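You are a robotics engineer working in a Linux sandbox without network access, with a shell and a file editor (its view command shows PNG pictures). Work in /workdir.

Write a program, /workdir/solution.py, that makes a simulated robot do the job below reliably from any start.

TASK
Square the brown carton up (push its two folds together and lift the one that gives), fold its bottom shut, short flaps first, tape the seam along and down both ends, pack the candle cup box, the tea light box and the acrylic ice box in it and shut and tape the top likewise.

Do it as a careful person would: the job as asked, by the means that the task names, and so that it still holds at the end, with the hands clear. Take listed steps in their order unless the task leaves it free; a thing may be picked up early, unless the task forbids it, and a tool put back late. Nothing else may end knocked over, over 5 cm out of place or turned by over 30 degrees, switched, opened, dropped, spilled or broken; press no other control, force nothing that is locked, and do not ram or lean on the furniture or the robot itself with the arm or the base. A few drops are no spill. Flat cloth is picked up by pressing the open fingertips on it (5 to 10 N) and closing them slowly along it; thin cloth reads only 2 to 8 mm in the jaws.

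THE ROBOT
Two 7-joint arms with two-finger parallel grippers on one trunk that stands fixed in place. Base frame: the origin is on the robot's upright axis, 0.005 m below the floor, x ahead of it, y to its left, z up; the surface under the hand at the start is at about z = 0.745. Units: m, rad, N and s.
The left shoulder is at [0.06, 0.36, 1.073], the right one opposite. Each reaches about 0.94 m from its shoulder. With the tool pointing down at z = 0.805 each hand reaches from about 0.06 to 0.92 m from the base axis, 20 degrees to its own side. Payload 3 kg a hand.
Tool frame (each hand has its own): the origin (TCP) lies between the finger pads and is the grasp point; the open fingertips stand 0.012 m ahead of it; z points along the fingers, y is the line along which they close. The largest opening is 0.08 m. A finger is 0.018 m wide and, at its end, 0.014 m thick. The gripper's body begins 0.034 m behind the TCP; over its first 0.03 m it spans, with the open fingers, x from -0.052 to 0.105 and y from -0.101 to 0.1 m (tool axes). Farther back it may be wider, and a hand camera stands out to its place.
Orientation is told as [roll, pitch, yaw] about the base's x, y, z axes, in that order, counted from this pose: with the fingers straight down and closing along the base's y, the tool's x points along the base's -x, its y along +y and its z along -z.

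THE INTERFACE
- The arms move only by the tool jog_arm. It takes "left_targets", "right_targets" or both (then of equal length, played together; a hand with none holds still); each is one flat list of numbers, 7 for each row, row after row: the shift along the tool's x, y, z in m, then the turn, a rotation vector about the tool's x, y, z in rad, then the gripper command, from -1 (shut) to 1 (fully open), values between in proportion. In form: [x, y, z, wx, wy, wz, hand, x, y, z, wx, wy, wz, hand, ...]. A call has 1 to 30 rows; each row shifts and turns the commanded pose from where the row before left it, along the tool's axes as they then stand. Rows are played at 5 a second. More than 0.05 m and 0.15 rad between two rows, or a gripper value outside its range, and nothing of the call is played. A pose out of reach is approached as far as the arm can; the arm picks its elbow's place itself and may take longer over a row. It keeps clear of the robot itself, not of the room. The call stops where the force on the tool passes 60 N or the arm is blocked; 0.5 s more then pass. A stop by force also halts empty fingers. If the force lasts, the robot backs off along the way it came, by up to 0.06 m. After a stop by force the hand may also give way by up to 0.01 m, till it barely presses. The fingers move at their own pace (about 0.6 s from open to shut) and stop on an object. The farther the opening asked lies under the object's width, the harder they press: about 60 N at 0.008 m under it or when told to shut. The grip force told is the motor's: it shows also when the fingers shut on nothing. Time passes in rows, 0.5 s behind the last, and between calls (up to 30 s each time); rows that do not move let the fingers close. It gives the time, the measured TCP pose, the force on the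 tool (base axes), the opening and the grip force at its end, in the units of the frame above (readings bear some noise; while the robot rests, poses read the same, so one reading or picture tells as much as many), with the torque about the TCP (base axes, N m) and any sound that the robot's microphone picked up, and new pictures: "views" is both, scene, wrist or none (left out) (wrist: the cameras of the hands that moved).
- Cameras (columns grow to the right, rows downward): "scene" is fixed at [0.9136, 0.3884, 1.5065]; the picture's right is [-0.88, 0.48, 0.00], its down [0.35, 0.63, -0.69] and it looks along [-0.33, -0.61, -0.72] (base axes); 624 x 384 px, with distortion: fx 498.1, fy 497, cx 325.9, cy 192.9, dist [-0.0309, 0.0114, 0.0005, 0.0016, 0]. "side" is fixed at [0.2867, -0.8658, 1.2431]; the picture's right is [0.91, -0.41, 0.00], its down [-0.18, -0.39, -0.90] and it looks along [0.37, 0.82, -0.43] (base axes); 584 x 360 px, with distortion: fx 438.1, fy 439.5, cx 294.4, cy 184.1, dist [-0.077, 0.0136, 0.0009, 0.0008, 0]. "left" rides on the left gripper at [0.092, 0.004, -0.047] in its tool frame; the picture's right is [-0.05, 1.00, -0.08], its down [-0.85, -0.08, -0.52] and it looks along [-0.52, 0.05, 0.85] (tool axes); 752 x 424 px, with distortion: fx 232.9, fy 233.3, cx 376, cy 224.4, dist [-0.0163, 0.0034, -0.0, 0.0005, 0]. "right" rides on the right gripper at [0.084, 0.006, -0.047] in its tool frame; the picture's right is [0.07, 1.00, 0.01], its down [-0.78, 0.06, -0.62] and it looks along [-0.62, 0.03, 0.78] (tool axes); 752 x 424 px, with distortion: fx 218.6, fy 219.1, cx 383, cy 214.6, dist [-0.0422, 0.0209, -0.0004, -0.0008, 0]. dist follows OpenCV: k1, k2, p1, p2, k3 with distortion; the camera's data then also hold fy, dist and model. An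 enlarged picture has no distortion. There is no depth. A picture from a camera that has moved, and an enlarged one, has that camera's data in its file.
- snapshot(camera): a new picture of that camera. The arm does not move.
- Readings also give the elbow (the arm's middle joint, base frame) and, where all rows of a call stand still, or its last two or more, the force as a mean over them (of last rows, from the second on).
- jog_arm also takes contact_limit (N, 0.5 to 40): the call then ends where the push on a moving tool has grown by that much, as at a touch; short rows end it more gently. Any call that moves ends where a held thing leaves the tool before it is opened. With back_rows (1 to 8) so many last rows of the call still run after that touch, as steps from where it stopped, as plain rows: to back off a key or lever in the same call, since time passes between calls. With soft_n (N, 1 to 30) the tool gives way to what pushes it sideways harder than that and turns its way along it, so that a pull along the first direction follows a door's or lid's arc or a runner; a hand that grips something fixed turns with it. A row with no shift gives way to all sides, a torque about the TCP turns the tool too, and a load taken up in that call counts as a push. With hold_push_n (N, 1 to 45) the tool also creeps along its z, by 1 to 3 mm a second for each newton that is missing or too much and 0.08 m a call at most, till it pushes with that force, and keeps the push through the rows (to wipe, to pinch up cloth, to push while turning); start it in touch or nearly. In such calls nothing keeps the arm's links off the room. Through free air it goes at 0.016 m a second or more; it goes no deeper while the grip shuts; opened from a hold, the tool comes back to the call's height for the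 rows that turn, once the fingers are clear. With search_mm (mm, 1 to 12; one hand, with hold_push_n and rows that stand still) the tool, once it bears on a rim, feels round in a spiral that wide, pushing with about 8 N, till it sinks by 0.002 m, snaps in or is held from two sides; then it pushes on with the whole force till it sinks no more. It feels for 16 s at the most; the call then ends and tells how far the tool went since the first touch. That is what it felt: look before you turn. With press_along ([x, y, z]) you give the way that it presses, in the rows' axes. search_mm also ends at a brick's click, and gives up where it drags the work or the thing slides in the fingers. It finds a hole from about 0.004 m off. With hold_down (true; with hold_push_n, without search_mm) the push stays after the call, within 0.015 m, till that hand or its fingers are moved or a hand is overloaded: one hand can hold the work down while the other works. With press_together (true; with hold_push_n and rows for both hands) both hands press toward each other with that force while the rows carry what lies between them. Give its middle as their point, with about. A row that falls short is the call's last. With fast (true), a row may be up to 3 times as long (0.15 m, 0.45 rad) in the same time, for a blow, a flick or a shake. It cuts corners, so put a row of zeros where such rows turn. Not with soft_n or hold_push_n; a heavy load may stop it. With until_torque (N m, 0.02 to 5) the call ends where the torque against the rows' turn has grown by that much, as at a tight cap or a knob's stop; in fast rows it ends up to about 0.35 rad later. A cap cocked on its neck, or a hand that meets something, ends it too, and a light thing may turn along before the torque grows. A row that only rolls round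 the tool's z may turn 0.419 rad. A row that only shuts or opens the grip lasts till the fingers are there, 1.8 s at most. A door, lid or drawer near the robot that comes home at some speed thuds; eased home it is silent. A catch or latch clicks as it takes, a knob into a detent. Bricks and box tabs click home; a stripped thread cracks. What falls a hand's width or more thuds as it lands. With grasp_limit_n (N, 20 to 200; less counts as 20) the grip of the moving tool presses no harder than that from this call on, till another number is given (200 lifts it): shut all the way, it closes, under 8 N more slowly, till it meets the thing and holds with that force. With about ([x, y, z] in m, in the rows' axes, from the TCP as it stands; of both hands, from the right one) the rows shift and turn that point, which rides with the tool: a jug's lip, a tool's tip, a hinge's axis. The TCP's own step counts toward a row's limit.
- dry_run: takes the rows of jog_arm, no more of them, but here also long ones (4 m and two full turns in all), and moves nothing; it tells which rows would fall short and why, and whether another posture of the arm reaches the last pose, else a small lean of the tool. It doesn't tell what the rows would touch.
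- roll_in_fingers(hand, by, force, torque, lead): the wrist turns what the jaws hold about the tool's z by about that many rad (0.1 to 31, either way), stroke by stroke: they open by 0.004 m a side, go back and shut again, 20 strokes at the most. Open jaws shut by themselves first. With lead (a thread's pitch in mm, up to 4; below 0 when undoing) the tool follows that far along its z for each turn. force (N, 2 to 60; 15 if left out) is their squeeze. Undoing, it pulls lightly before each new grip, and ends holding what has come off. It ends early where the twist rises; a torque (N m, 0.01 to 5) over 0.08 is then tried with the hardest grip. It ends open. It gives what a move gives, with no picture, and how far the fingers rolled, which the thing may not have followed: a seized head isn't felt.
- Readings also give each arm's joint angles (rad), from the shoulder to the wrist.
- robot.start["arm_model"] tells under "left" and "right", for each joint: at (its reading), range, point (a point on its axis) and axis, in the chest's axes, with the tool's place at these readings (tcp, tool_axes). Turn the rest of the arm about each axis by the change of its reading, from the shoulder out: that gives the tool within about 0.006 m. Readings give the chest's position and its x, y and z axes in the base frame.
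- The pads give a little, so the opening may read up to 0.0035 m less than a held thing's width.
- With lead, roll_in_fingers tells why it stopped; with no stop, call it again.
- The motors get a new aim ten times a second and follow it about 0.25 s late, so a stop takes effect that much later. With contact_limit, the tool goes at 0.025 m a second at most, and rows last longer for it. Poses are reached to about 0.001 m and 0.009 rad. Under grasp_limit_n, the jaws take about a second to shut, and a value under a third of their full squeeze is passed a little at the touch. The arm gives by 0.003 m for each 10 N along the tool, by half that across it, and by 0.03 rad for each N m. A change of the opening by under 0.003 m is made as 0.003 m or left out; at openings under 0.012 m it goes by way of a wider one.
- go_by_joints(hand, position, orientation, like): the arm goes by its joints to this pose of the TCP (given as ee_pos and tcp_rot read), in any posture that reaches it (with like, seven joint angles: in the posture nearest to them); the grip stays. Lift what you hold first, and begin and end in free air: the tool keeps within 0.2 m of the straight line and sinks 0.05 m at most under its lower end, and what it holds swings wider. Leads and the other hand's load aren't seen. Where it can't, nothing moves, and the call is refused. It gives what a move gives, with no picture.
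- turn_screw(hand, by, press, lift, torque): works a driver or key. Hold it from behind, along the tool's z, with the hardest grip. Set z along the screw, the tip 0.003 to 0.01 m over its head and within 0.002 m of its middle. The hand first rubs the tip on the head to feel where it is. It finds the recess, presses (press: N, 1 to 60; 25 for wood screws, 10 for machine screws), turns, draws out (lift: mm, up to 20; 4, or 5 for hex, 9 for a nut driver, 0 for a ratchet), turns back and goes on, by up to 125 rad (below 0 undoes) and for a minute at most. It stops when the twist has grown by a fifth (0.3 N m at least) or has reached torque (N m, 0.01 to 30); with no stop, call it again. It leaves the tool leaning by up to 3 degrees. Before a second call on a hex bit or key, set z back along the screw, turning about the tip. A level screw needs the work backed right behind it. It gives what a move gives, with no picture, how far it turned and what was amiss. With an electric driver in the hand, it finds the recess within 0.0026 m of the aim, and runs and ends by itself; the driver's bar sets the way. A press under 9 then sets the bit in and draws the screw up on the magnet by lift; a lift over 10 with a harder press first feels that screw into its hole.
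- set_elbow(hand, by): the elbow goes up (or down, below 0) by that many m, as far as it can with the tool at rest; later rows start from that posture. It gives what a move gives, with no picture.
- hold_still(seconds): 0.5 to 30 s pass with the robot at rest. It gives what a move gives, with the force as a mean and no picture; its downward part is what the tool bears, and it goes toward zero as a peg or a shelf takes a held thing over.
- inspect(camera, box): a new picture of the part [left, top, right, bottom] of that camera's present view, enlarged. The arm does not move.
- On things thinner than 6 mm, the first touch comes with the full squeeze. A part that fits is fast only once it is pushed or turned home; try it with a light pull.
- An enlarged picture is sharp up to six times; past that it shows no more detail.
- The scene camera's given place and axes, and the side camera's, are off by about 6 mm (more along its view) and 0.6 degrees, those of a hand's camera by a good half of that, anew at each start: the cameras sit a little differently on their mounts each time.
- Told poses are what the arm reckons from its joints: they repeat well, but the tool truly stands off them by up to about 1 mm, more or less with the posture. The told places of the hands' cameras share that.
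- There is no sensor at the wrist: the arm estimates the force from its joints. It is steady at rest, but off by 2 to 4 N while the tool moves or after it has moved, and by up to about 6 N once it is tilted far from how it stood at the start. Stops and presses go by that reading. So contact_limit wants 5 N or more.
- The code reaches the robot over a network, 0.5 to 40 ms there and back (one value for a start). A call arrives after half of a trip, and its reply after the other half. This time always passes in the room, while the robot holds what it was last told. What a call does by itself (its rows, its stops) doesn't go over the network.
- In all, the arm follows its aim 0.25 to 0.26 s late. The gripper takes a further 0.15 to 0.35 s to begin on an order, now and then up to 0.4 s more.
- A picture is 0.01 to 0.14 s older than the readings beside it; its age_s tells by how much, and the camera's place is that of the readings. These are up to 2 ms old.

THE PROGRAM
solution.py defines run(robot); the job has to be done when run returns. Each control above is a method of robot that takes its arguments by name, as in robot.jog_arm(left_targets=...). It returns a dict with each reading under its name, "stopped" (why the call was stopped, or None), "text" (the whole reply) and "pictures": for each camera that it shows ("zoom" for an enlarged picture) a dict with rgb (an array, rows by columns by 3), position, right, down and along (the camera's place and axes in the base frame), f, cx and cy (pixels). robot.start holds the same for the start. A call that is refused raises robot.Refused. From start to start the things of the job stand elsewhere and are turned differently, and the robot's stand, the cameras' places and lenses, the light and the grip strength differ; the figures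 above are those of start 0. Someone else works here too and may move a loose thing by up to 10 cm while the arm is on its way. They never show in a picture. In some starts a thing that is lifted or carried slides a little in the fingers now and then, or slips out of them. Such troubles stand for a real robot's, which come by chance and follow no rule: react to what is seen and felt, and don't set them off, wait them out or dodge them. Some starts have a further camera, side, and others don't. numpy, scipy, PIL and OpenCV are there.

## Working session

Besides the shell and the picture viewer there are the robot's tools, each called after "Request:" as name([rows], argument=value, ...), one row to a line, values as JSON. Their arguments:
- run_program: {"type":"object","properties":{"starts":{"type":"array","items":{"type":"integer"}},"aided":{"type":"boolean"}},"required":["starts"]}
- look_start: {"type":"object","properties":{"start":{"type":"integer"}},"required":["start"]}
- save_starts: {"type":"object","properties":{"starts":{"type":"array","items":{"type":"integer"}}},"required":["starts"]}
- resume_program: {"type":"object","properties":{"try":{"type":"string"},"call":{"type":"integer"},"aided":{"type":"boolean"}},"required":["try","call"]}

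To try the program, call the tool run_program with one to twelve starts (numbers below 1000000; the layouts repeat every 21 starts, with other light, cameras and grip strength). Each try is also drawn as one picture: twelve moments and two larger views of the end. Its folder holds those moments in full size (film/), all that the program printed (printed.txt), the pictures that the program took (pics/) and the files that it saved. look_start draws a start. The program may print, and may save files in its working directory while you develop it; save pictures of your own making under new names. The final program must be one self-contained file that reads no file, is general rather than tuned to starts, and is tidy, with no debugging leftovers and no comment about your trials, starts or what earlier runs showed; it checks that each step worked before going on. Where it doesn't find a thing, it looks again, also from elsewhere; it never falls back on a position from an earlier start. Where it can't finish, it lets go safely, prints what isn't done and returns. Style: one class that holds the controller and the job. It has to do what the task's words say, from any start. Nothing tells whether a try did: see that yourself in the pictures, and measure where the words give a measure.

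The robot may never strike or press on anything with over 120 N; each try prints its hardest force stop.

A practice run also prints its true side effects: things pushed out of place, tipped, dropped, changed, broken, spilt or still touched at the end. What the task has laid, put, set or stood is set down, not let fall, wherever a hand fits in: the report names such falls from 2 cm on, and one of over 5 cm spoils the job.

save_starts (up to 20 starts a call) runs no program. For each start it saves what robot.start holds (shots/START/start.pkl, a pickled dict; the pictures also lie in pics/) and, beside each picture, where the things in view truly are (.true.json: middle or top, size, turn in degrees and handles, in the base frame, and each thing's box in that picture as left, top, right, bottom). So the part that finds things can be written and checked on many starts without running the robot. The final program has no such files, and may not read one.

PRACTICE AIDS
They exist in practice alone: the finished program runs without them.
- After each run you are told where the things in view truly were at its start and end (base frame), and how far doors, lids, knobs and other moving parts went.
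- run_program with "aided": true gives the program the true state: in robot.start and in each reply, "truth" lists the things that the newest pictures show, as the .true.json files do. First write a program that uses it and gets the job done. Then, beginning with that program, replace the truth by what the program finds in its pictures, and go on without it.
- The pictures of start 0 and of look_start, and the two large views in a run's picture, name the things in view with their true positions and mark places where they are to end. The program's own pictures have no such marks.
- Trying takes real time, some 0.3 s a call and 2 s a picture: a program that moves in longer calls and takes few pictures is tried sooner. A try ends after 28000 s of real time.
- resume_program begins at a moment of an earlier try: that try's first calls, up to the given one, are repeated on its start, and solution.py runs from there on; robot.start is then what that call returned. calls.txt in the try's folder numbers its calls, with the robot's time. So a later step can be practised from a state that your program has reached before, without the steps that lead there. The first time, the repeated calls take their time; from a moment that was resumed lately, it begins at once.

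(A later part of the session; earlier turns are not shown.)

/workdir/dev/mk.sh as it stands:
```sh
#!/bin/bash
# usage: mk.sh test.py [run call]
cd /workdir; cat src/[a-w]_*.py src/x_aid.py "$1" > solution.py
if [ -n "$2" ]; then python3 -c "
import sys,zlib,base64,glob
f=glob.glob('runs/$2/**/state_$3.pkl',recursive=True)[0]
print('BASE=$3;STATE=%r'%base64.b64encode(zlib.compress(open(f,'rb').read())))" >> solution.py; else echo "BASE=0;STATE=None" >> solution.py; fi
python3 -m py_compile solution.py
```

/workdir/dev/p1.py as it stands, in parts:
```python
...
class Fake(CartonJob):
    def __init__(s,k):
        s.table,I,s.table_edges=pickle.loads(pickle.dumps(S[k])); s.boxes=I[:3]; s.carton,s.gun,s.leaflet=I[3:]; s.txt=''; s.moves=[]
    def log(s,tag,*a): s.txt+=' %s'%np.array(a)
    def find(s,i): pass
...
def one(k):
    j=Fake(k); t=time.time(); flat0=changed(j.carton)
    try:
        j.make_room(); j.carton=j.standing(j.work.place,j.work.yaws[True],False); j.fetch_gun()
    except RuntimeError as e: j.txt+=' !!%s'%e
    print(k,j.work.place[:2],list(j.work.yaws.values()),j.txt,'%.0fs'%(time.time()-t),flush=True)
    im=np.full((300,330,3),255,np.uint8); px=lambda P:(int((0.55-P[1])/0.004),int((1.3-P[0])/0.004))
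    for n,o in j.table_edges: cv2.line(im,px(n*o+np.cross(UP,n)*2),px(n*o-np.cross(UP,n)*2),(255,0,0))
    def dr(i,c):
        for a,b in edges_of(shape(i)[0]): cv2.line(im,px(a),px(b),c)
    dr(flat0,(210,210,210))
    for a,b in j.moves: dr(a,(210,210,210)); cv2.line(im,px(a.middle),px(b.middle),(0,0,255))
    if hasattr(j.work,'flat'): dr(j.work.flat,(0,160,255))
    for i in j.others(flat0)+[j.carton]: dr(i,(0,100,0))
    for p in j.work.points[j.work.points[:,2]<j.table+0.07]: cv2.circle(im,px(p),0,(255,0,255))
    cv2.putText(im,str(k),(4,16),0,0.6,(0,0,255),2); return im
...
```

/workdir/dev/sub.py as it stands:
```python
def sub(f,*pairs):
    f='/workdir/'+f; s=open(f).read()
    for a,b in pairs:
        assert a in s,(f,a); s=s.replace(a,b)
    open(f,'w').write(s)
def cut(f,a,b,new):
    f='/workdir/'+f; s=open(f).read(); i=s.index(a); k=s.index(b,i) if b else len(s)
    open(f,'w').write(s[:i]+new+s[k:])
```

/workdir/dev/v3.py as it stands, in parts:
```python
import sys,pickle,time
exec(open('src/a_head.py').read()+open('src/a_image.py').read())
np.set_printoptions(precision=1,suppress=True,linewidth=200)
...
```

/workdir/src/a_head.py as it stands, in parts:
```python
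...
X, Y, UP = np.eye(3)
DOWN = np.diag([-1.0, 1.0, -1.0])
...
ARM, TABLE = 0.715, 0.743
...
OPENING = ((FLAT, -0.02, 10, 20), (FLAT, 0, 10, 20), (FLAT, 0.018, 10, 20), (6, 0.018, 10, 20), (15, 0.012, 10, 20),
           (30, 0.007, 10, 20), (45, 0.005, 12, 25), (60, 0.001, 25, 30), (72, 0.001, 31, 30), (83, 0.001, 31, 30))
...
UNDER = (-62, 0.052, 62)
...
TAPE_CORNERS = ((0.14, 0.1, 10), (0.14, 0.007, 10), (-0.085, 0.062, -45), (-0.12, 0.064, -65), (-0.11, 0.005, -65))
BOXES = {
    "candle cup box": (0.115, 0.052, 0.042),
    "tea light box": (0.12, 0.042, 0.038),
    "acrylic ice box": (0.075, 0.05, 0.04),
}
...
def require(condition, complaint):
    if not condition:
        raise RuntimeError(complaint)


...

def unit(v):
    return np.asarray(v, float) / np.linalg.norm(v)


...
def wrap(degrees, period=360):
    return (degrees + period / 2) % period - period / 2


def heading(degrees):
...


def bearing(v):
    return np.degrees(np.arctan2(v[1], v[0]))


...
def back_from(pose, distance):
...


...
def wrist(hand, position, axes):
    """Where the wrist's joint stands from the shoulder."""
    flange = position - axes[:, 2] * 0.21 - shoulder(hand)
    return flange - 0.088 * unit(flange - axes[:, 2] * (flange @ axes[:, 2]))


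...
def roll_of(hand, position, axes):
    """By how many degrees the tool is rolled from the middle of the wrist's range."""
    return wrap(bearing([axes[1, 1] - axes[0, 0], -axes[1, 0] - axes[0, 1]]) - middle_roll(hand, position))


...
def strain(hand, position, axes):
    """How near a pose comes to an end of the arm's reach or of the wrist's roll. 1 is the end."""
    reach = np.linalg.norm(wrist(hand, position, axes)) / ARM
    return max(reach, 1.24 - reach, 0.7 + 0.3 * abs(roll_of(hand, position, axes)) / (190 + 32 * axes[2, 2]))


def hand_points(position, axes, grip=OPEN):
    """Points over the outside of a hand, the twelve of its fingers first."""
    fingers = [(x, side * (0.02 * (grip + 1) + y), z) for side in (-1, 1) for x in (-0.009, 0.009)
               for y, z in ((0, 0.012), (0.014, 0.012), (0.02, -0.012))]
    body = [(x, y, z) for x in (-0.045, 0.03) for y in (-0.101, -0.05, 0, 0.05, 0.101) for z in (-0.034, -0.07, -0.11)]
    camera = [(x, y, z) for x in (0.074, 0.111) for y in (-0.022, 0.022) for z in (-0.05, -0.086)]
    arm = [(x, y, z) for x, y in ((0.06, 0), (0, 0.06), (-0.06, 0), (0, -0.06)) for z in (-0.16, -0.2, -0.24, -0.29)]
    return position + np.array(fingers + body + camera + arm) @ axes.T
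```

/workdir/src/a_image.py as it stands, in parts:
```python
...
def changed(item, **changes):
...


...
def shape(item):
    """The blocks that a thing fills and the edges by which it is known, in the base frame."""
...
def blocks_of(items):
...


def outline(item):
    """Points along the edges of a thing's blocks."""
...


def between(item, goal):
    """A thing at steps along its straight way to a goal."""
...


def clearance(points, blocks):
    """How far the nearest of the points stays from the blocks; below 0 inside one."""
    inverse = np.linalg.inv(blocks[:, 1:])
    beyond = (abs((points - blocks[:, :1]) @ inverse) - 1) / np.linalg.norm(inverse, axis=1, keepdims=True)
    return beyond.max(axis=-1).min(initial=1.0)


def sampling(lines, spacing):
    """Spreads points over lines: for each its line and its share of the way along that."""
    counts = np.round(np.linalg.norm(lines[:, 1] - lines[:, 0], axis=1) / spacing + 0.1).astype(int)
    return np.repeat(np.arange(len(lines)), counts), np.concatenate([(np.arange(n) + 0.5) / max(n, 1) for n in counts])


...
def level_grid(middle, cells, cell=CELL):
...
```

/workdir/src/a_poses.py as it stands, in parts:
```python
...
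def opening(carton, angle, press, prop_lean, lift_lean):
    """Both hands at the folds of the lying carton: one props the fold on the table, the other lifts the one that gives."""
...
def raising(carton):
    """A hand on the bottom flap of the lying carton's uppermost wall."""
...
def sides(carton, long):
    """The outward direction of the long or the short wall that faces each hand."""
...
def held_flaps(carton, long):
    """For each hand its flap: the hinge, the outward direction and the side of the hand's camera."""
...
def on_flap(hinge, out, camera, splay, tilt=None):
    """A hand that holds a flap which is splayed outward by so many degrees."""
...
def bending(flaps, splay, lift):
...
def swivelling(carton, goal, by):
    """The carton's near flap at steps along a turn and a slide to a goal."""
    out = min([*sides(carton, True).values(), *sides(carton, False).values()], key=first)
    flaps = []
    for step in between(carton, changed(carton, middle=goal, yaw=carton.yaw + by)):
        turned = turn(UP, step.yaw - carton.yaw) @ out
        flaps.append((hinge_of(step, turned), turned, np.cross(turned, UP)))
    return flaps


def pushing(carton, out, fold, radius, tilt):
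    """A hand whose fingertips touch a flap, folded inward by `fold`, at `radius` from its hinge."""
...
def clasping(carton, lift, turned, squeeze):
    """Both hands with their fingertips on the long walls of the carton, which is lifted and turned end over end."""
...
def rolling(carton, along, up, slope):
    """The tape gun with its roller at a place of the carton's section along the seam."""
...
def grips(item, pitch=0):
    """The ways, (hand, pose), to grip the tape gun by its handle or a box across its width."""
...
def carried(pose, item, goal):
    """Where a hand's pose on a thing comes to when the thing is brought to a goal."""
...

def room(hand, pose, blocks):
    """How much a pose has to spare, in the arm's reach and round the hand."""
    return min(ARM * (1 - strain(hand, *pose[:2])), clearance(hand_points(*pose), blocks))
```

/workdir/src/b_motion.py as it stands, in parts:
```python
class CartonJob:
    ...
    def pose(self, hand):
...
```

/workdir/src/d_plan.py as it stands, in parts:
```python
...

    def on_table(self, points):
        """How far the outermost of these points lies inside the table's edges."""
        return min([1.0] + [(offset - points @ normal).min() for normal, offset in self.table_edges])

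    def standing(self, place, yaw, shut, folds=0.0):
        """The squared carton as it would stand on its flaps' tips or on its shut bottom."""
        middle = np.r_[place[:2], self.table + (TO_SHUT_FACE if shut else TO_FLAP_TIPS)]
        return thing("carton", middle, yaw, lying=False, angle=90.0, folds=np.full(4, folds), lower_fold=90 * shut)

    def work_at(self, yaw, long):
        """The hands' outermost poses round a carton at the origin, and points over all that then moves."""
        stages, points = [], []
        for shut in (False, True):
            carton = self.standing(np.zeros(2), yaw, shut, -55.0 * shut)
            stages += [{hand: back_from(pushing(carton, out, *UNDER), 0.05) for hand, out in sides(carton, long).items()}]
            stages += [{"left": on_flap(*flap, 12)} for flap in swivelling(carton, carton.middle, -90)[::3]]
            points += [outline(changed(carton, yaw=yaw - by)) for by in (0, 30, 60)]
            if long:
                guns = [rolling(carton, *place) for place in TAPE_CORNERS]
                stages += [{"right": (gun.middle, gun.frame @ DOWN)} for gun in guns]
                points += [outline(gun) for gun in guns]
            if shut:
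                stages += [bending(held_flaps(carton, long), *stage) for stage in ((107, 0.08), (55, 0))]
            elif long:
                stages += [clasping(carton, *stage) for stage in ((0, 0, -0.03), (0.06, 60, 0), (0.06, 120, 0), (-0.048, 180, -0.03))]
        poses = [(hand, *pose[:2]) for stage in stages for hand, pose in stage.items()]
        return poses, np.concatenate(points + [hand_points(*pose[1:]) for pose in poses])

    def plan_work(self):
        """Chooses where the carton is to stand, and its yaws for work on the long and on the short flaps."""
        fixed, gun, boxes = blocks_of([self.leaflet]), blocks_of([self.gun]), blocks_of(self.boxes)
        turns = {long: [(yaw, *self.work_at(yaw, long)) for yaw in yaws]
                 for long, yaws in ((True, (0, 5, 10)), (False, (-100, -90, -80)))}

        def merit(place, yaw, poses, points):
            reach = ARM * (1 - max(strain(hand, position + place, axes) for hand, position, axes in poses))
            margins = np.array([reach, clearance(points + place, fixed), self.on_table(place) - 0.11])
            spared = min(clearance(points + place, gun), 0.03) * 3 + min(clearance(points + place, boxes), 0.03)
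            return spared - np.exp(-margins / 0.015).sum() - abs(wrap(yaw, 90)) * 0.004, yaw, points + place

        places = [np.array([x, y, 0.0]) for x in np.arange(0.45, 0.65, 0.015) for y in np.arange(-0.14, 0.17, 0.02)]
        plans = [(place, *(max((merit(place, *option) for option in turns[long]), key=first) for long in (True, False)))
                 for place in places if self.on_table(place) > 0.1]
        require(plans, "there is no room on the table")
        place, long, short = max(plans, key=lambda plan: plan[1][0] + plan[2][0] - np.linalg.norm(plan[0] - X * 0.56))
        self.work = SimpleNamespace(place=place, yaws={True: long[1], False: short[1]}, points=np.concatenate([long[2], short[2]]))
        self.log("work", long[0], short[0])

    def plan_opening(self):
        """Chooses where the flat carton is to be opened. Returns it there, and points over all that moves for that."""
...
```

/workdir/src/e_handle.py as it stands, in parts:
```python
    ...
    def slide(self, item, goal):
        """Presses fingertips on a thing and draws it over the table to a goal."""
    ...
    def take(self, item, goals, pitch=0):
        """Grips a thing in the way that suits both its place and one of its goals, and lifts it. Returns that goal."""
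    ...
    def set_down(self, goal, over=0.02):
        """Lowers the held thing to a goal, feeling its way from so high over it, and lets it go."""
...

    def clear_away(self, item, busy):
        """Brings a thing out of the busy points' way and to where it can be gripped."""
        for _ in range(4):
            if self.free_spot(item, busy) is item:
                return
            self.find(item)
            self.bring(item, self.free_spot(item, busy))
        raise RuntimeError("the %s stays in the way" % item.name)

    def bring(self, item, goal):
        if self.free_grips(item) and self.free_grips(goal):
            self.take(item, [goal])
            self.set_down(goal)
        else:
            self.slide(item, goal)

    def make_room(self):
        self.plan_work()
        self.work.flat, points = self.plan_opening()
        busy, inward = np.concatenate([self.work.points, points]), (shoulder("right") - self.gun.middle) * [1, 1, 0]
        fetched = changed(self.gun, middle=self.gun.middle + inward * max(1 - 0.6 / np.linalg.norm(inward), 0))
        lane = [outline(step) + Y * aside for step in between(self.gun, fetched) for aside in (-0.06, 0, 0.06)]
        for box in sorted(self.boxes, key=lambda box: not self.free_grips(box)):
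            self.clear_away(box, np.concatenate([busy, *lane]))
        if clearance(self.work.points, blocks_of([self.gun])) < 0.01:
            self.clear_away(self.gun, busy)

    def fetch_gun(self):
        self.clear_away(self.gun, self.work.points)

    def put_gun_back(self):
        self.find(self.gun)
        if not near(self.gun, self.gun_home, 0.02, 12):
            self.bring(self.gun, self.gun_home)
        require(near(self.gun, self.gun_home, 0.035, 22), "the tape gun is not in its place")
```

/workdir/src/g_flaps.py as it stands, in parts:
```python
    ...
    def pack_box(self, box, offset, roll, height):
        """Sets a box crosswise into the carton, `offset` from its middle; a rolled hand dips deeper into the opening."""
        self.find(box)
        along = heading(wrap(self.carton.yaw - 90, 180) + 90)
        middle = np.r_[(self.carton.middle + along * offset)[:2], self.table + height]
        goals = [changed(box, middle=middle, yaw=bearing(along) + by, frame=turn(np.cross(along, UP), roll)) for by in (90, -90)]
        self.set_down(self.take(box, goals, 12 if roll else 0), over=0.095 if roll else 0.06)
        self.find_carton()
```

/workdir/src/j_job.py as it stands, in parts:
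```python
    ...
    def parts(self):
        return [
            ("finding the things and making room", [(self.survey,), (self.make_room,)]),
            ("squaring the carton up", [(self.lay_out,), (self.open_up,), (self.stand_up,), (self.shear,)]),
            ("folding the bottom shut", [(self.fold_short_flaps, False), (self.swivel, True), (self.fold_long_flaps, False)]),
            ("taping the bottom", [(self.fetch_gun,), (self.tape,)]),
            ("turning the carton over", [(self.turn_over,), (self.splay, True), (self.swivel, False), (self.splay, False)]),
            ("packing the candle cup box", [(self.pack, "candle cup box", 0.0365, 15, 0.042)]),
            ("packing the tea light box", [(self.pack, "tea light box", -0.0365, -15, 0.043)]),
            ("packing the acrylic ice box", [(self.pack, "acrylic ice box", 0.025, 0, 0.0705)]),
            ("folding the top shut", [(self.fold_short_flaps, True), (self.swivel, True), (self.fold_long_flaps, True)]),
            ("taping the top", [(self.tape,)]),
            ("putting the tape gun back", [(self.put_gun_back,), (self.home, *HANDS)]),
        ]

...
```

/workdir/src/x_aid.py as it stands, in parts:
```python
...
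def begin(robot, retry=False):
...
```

View /workdir/tmp/a.png

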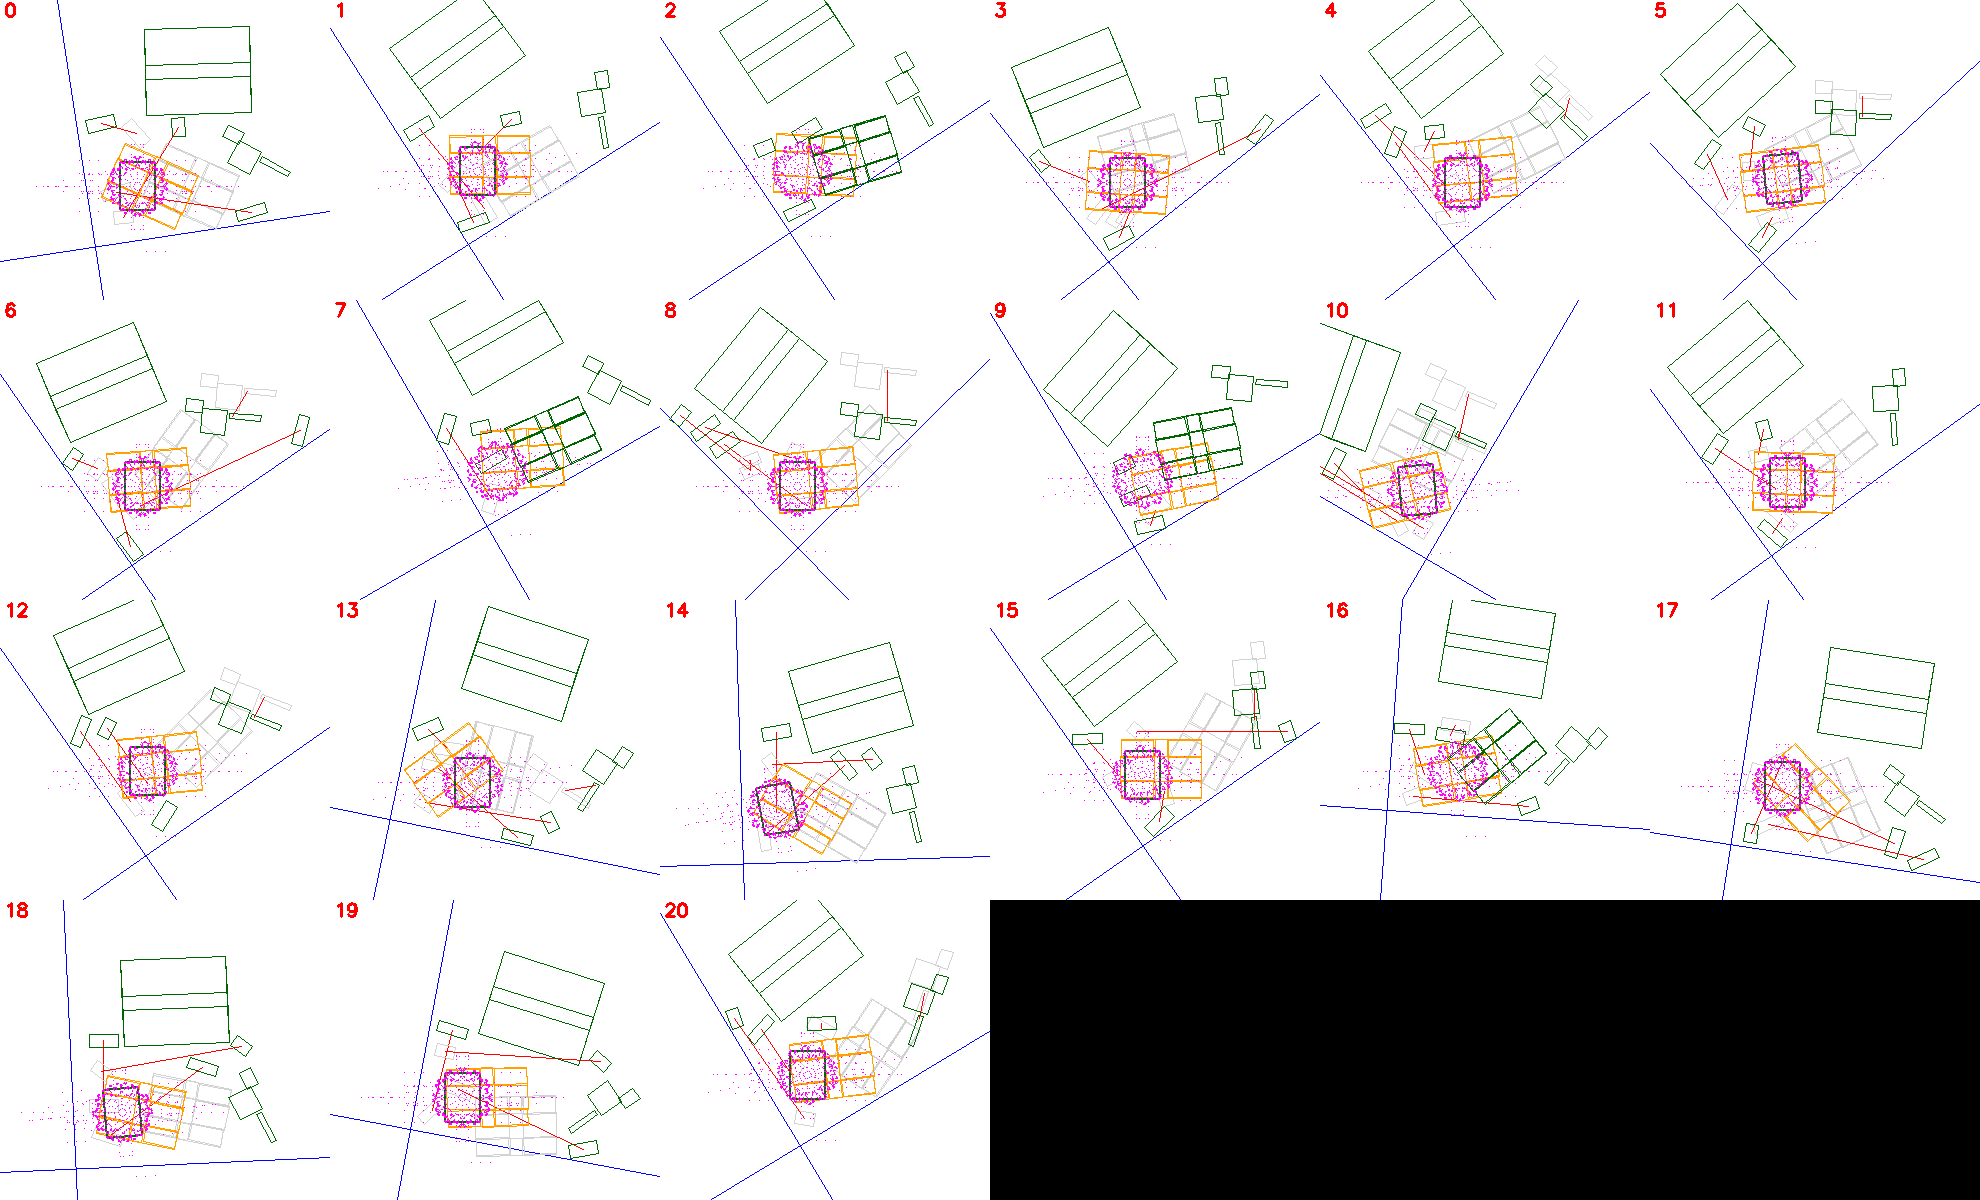

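```bash
cd /workdir && python3 - <<'E'
import sys; sys.path.insert(0,'dev')
from sub import *
sub('src/a_head.py',('''def unit(v):
    return np.asarray(v, float) / np.linalg.norm(v)
''','''def length(v):
    return np.linalg.norm(v, axis=-1)


def unit(v):
    return v / length(v)[..., None]
'''),
("    return np.degrees(np.arctan2(v[1], v[0]))","    return np.degrees(np.arctan2(v @ Y, v @ X))"),
("axes[:, 2] * (flange @ axes[:, 2]))","axes[:, 2] * (flange @ axes[:, 2:]))"),
("bearing([axes[1, 1] - axes[0, 0], -axes[1, 0] - axes[0, 1]])","bearing(np.cross(axes[:, 1], UP) - axes[:, 0])"),
('''    reach = np.linalg.norm(wrist(hand, position, axes)) / ARM
    return max(reach, 1.24 - reach, 0.7 + 0.3 * abs(roll_of(hand, position, axes)) / (190 + 32 * axes[2, 2]))''',
'''    reach = length(wrist(hand, position, axes)) / ARM
    return np.max([reach, 1.24 - reach, 0.7 + 0.3 * abs(roll_of(hand, position, axes)) / (190 + 32 * axes[2, 2])], axis=0)'''),
("return position + np.array(fingers","return position[..., None, :] + np.array(fingers"))
cut('src/a_image.py','def clearance','def sampling','''def clearance(points, blocks):
    """How far the nearest of the points stays from the blocks, below 0 inside one. Takes many sets of points at once."""
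    least = np.ones(points.shape[:-2])
    for middle, *halves in blocks:
        inverse = np.linalg.inv(halves)
        beyond = (abs((points - middle) @ inverse) - 1) / length(inverse.T)
        least = np.minimum(least, beyond.max(axis=-1).min(axis=-1, initial=1.0))
    return least


''')
cut('src/a_poses.py','def room',None,'''def room(hand, pose, blocks):
    """How much a pose has to spare, in the arm's reach and round the hand."""
    return np.minimum(ARM * (1 - strain(hand, *pose[:2])), clearance(hand_points(*pose), blocks))


def reach_to_spare(stages, shifts):
    """How much reach the arms have to spare through all stages, for each shift of these."""
    return ARM * (1 - np.max([strain(hand, pose[0] + shifts, pose[1]) for stage in stages for hand, pose in stage.items()], axis=0))


def taken_up(stages, items):
    """Points, about a centimetre apart, over the hands at all stages and over the things."""
    points = np.concatenate([hand_points(*pose) for stage in stages for pose in stage.values()] + [*map(outline, items)])
    return points[np.unique(np.round(points / 0.01), axis=0, return_index=True)[1]]


def risk(*margins):
    """Grows steeply as any of the margins shrinks, and passes 1 before one is used up."""
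    return sum(np.exp(-margin / 0.012) for margin in margins)
''')
cut('src/d_plan.py','    def on_table','    def standing','''    def on_table(self, points):
        """How far each point lies inside the table's edges."""
        return np.min([1 + 0 * points @ X] + [offset - points @ normal for normal, offset in self.table_edges], axis=0)

''')
cut('src/d_plan.py','    def work_at',None,'''    def work_at(self, yaw, long):
        """The hands' outermost stages round a carton at the origin, and the room that this work takes up."""
        stages, items = [], []
        for shut in (False, True):
            carton = self.standing(np.zeros(2), yaw, shut, -55.0 * shut)
            stages += [{hand: back_from(pushing(carton, out, *UNDER), 0.05) for hand, out in sides(carton, long).items()}]
            stages += [{"left": on_flap(*flap, 12)} for flap in swivelling(carton, carton.middle, 90)[::3]]
            items += [changed(carton, yaw=yaw + by) for by in (0, 30, 60)]
            if long:
                guns = [rolling(carton, *place) for place in TAPE_CORNERS]
                stages += [{"right": (gun.middle, gun.frame @ DOWN)} for gun in guns]
                items += guns
            if shut:
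                stages += [bending(held_flaps(carton, long), *stage) for stage in ((107, 0.08), (55, 0))]
            elif long:
                stages += [clasping(carton, *stage) for stage in ((0, 0, -0.03), (0.06, 60, 0), (0.06, 120, 0), (-0.048, 180, -0.03))]
        return stages, taken_up(stages, items)

    def plan_work(self):
        """Chooses where the carton is to stand, and its yaws for work on the long and on the short flaps."""
        places, options = level_grid(X * 0.56, 10, 0.016).reshape(-1, 3), {True: [], False: []}
        for long, yaw in ((True, 0), (True, 5), (True, 10), (False, -100), (False, -90), (False, -80)):
            stages, points = self.work_at(yaw, long)
            leaflet, gun = (clearance(points + places[:, None], blocks_of([item])) for item in (self.leaflet, self.gun))
            cost = risk(reach_to_spare(stages, places), leaflet, self.on_table(places) - 0.11) + 0.1 * risk(gun.clip(0))
            options[long].append((cost + 0.004 * abs(wrap(yaw, 90)) + 0.5 * length(places - X * 0.56), yaw, points))
        best = sum(np.min([*map(first, choices)], axis=0) for choices in options.values()).argmin()
        long, short = (min(choices, key=lambda choice: choice[0][best]) for choices in options.values())
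        self.work = SimpleNamespace(place=places[best], yaws={True: long[1], False: short[1]},
                                    points=np.concatenate([long[2], short[2]]) + places[best])
        self.log("work", long[0][best], short[0][best])

    def plan_opening(self):
        """Chooses where the flat carton is to be opened. Returns it there, and the room that squaring it up takes."""
        flat, fixed, options = self.carton, blocks_of([self.leaflet, self.gun]), []
        shifts = level_grid(self.work.place - flat.middle * [1, 1, 0], 10, 0.02).reshape(-1, 3)
        for by in range(-100, 101, 10):
            turned = changed(flat, yaw=flat.yaw + by)
            stages = [opening(turned, *stage) for stage in OPENING[::3]] + [raising(changed(turned, angle=35))]
            points, ends = taken_up(stages, [turned]), flat.middle + heading(turned.yaw) * [[-0.095], [0.2]]
            cost = risk(reach_to_spare(stages, shifts) - 0.01, clearance(points + shifts[:, None], fixed),
                        self.on_table(flat.middle + shifts) - 0.08, self.on_table(ends + shifts[:, None]).min(axis=1) - 0.03)
            options += [(effort, changed(turned, middle=flat.middle + shift), points + shift)
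                        for effort, shift in zip(cost + 0.7 * length(shifts) + 0.001 * abs(by), shifts) if effort < 3]
        least = min(clearance(outline(flat), fixed), 0.01) - 0.003
        standing = [self.standing(self.work.place, yaw, True) for yaw in range(0, 180, 15)]
        for _, goal, points in sorted(options, key=first):
            if clearance(taken_up([], between(flat, goal)), fixed) > least:
                return goal, np.concatenate([points, taken_up([], between(flat, goal) + standing)])
        raise RuntimeError("there is no room to open the carton")

    def others(self, item):
        return [other for other in (self.leaflet, self.gun, self.carton, *self.boxes) if other and other.name != item.name]

    def free_grips(self, item):
        return [way for way in grips(item) if room(*way, blocks_of(self.others(item))) > 0.002]

    def free_spot(self, item, busy):
        """The thing at a place where it is good to grip: one clear of the busy points if it can be lifted from where it
        is, else one that it can slide to."""
        ways, others, options = self.free_grips(item), self.others(item), []
        solid, loose = blocks_of(others), blocks_of([other for other in others if other.name in (*BOXES, "tape gun")])
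        shifts = level_grid(0 * X, *((40, 0.015) if ways else (30, 0.01))).reshape(-1, 3)
        shifts = shifts[(self.on_table(item.middle + shifts) > 0) & (length((item.middle + shifts)[:, :2]) < 1)]
        now, later = (points[points[:, 2] < self.table + 0.08] - shifts[:, None] for points in (busy, self.work.points))
        for by in range(-90, 91, 30) if ways else [0]:
            turned = changed(item, yaw=item.yaw + by)
            rim, own = outline(turned) + shifts[:, None], blocks_of([turned])
            poses = [(hand, carried(pose, item, turned)) for hand, pose in ways or grips(item)]
            grip = np.max([room(hand, (pose[0] + shifts, *pose[1:]), solid) for hand, pose in poses], axis=0)
            cost = risk(grip - 0.003, self.on_table(rim).min(axis=1) + (0.05 if item is self.gun else 0.01))
            if ways:
                cost += risk(clearance(now, own) - 0.012, clearance(rim, solid) - 0.005, clearance(rim, loose) - 0.03)
            else:
                cost += np.any([clearance(rim - shifts[:, None] * share, solid) < 0.003 for share in np.arange(0, 1, 0.1)], axis=0)
            cost = np.where(cost < 1, cost + 0.5 * length(shifts) + 0.0003 * abs(by) + 0.2 * (clearance(later, own) < 0.015), np.inf)
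            options.append((cost.min(), changed(turned, middle=item.middle + shifts[cost.argmin()])))
        require(min(map(first, options)) < np.inf, "there is no room for the " + item.name)
        return min(options, key=first)[1]
''')
cut('src/e_handle.py','    def clear_away','    def put_gun_back','''    def bring(self, item, goal):
        if self.free_grips(item) and self.free_grips(goal):
            self.set_down(self.take(item, [goal]))
        else:
            self.slide(item, goal)

    def clear_away(self, item, busy):
        """Brings a thing out of the busy points' way and to where it can be gripped."""
        self.find(item)
        for _ in range(4):
            if self.free_grips(item) and clearance(busy, blocks_of([item])) > 0.01:
                return
            self.bring(item, self.free_spot(item, busy))
        raise RuntimeError("the %s stays in the way" % item.name)

    def make_room(self, busy):
        items = [item for item in (*self.boxes, self.gun) if clearance(busy, blocks_of([item])) < 0.012]
        while items:
            items.sort(key=lambda item: not self.free_grips(item))
            self.clear_away(items.pop(0), busy)

    def make_room_to_open(self):
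        self.plan_work()
        self.work.flat, busy = self.plan_opening()
        self.make_room(busy)

    def make_room_to_tape(self):
        self.clear_away(self.gun, self.work.points)
        self.make_room(self.work.points)

''')
sub('src/j_job.py',("(self.make_room,)","(self.make_room_to_open,)"),("(self.fetch_gun,)","(self.make_room_to_tape,)"))
sub('dev/p1.py',("j.make_room();","j.make_room_to_open(); j.txt+=' |';"),("j.fetch_gun()","j.make_room_to_tape(); j.carton=j.standing(j.work.place,j.work.yaws[False],True,-55.); j.txt+=' |'; [(j.clear_away(b,j.work.points),j.boxes.remove(b),j.gone.append(b)) for b in j.boxes[:]]"),("s.moves=[]","s.moves=[]; s.gone=[]"),("j.others(flat0)+[j.carton]","j.others(flat0)+j.gone+[j.carton]"))
E
sed -i 's/j.boxes.remove(b)/j.boxes.pop(0)/' dev/p1.py; export OMP_NUM_THREADS=1; time python3 dev/p1.py
```

```text
0 [0.56 0.02] [5, -100]  [0.22 0.05] can tea acr | | acr(slide) 22s
1 [ 0.59 -0.02] [5, -100]  [0.27 0.08] can tea acr | acr | 25s
2 [0.59 0.  ] [5, -100]  [0.25 0.09] !!there is no room for the candle cup box 8s
4 [0.59 0.  ] [5, -100]  [0.22 0.06] can tea acr | tap(slide) | tea(slide) tea 23s
3 [0.54 0.03] [5, -100]  [0.21 0.06] acr can(slide) can tea | acr | 33s
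5 [0.58 0.03] [5, -80]  [0.19 0.06] can acr !!there is no room for the tape gun 18s
7 [ 0.58 -0.11] [5, -100]  [2.12 0.49] can tea | tap(slide) | 13s
6 [0.56 0.02] [5, -80]  [0.23 0.05] can tea acr | tap(slide) acr | 31s
8 [0.56 0.  ] [5, -80]  [0.24 0.05] can tea | tap(slide) acr(slide) | 18s
9 [ 0.58 -0.06] [5, -100]  [0.43 0.1 ] can tea acr | tap(slide) acr | 26s
10 [0.51 0.16] [10, -80]  [0.4  0.15] can tea acr | tap(slide) | 24s
11 [0.58 0.03] [5, -80]  [0.19 0.06] can tea acr | can | 26s
12 [ 0.59 -0.02] [5, -100]  [0.25 0.07] tea acr !!there is no room for the tape gun 20s
14 [0.48 0.06] [10, -100]  [0.47 0.12] can tea acr | | tea(slide) 28s
13 [0.54 0.03] [5, -100]  [0.31 0.11] can tea acr tap | | 38s
16 [0.59 0.  ] [5, -100]  [0.26 0.09] tea acr can(slide) | | 15s
15 [ 0.61 -0.05] [5, -100]  [0.33 0.1 ] can tea acr tap(slide) | !!there is no room for the tea light box 26s
17 [0.53 0.03] [5, -100]  [0.25 0.09] can tea acr | | tea(slide) 26s
19 [0.51 0.03] [5, -100]  [0.34 0.08] can tea | acr | 23s
18 [0.45 0.06] [5, -100]  [0.4  0.11] can tea acr tap | | 44s
20 [ 0.59 -0.03] [5, -100]  [0.31 0.08] tea | tap(slide) acr | 14s
real	4m18.146s
user	7m37.974s
sys	0m32.398s
```

View /workdir/tmp/a.png

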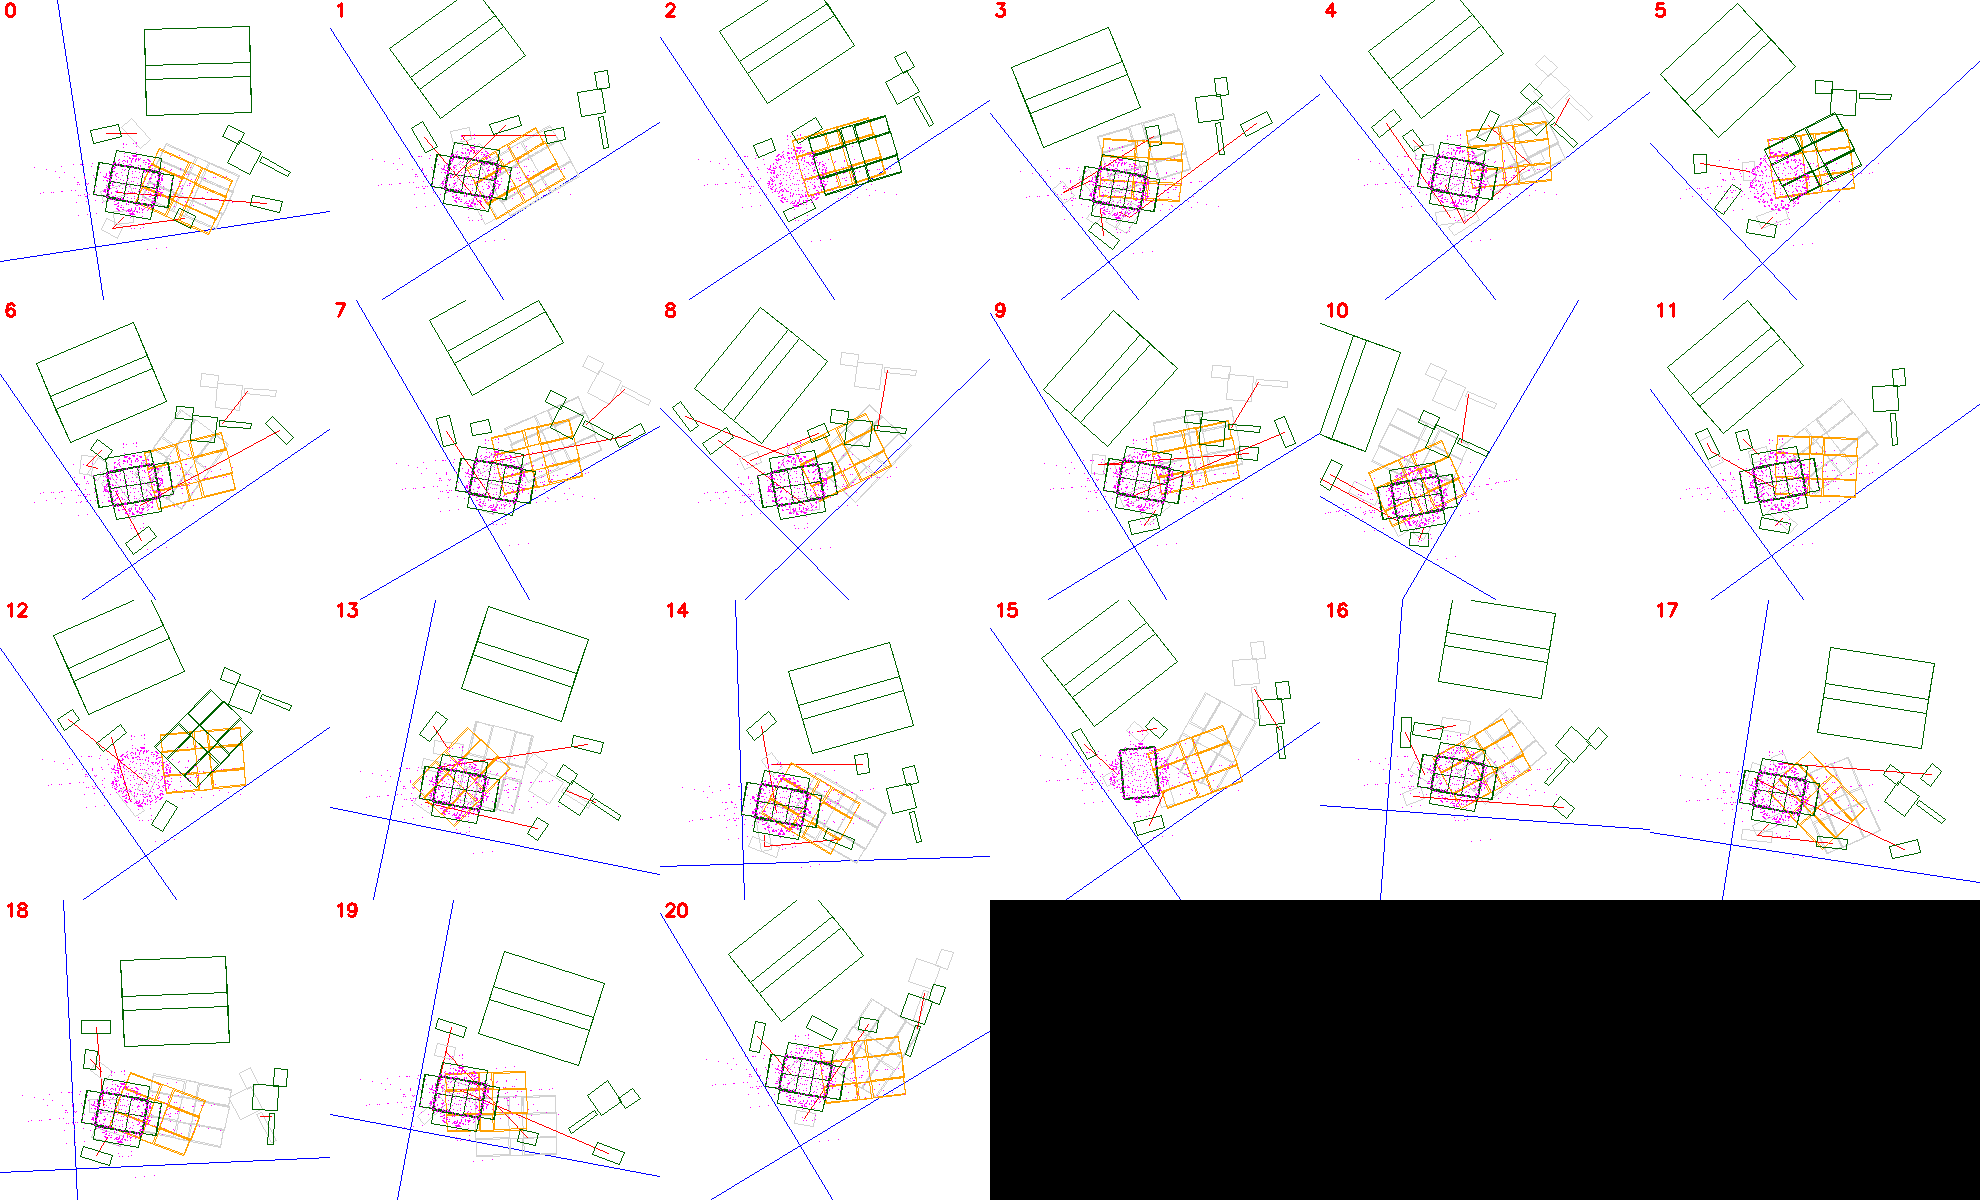

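```bash
cd /workdir && python3 - <<'E'
import sys; sys.path.insert(0,'dev')
from sub import *
sub('src/a_poses.py',("    out = min([*sides(carton, True).values(), *sides(carton, False).values()], key=first)\n","    out = min((heading(carton.yaw + wall + side) for wall in (0, carton.angle) for side in (90, -90)), key=first)\n"))
sub('src/d_plan.py',("swivelling(carton, carton.middle, 90)","swivelling(carton, carton.middle, -90)"),
("""            grip = np.max([room(hand, (pose[0] + shifts, *pose[1:]), solid) for hand, pose in poses], axis=0)
""","""            grip, later_grip = (np.max([room(hand, (pose[0] + shifts, *pose[1:]), blocks) for hand, pose in poses], axis=0)
                                for blocks in (solid, splayed))
"""),("        shifts = level_grid(0 * X,","""        splayed = blocks_of([self.standing(self.work.place, self.work.yaws[False], True, -55.0)])
        least = min(clearance(outline(item), solid), 0.006) - 0.002
        shifts = level_grid(0 * X,"""),("solid) < 0.003 for share","solid) < least for share"),
("            cost = np.where(cost < 1, cost + 0.5 * length(shifts) + 0.0003 * abs(by) + 0.2 * (clearance(later, own) < 0.015), np.inf)",
"""            moved_again = np.minimum(clearance(later, own), later_grip) < 0.015
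            cost = np.where(cost < 1, cost + 0.5 * length(shifts) + 0.0003 * abs(by) + 0.3 * moved_again, np.inf)"""))
sub('src/e_handle.py',("for item in (*self.boxes, self.gun) if","for item in self.boxes if"),("""        self.make_room(busy)
""","""        self.make_room(busy)
        if clearance(self.work.place[None] + UP * self.gun.middle[2], blocks_of([self.gun])) < 0.15:
            self.clear_away(self.gun, busy)
"""))
sub('src/g_flaps.py',("""        self.find(box)
        along""","""        self.clear_away(box, np.zeros((0, 3)))
        along"""))
E
cat > dev/full.py <<'E'

def run(robot):
    begin(robot).run()
E
cat > dev/retry.py <<'E'

def run(robot):
    begin(robot, True).run()
E
dev/mk.sh dev/full.py; export OMP_NUM_THREADS=1; (python3 dev/p1.py > tmp/o1.txt 2>&1 &)
```

```text
(no output)
```

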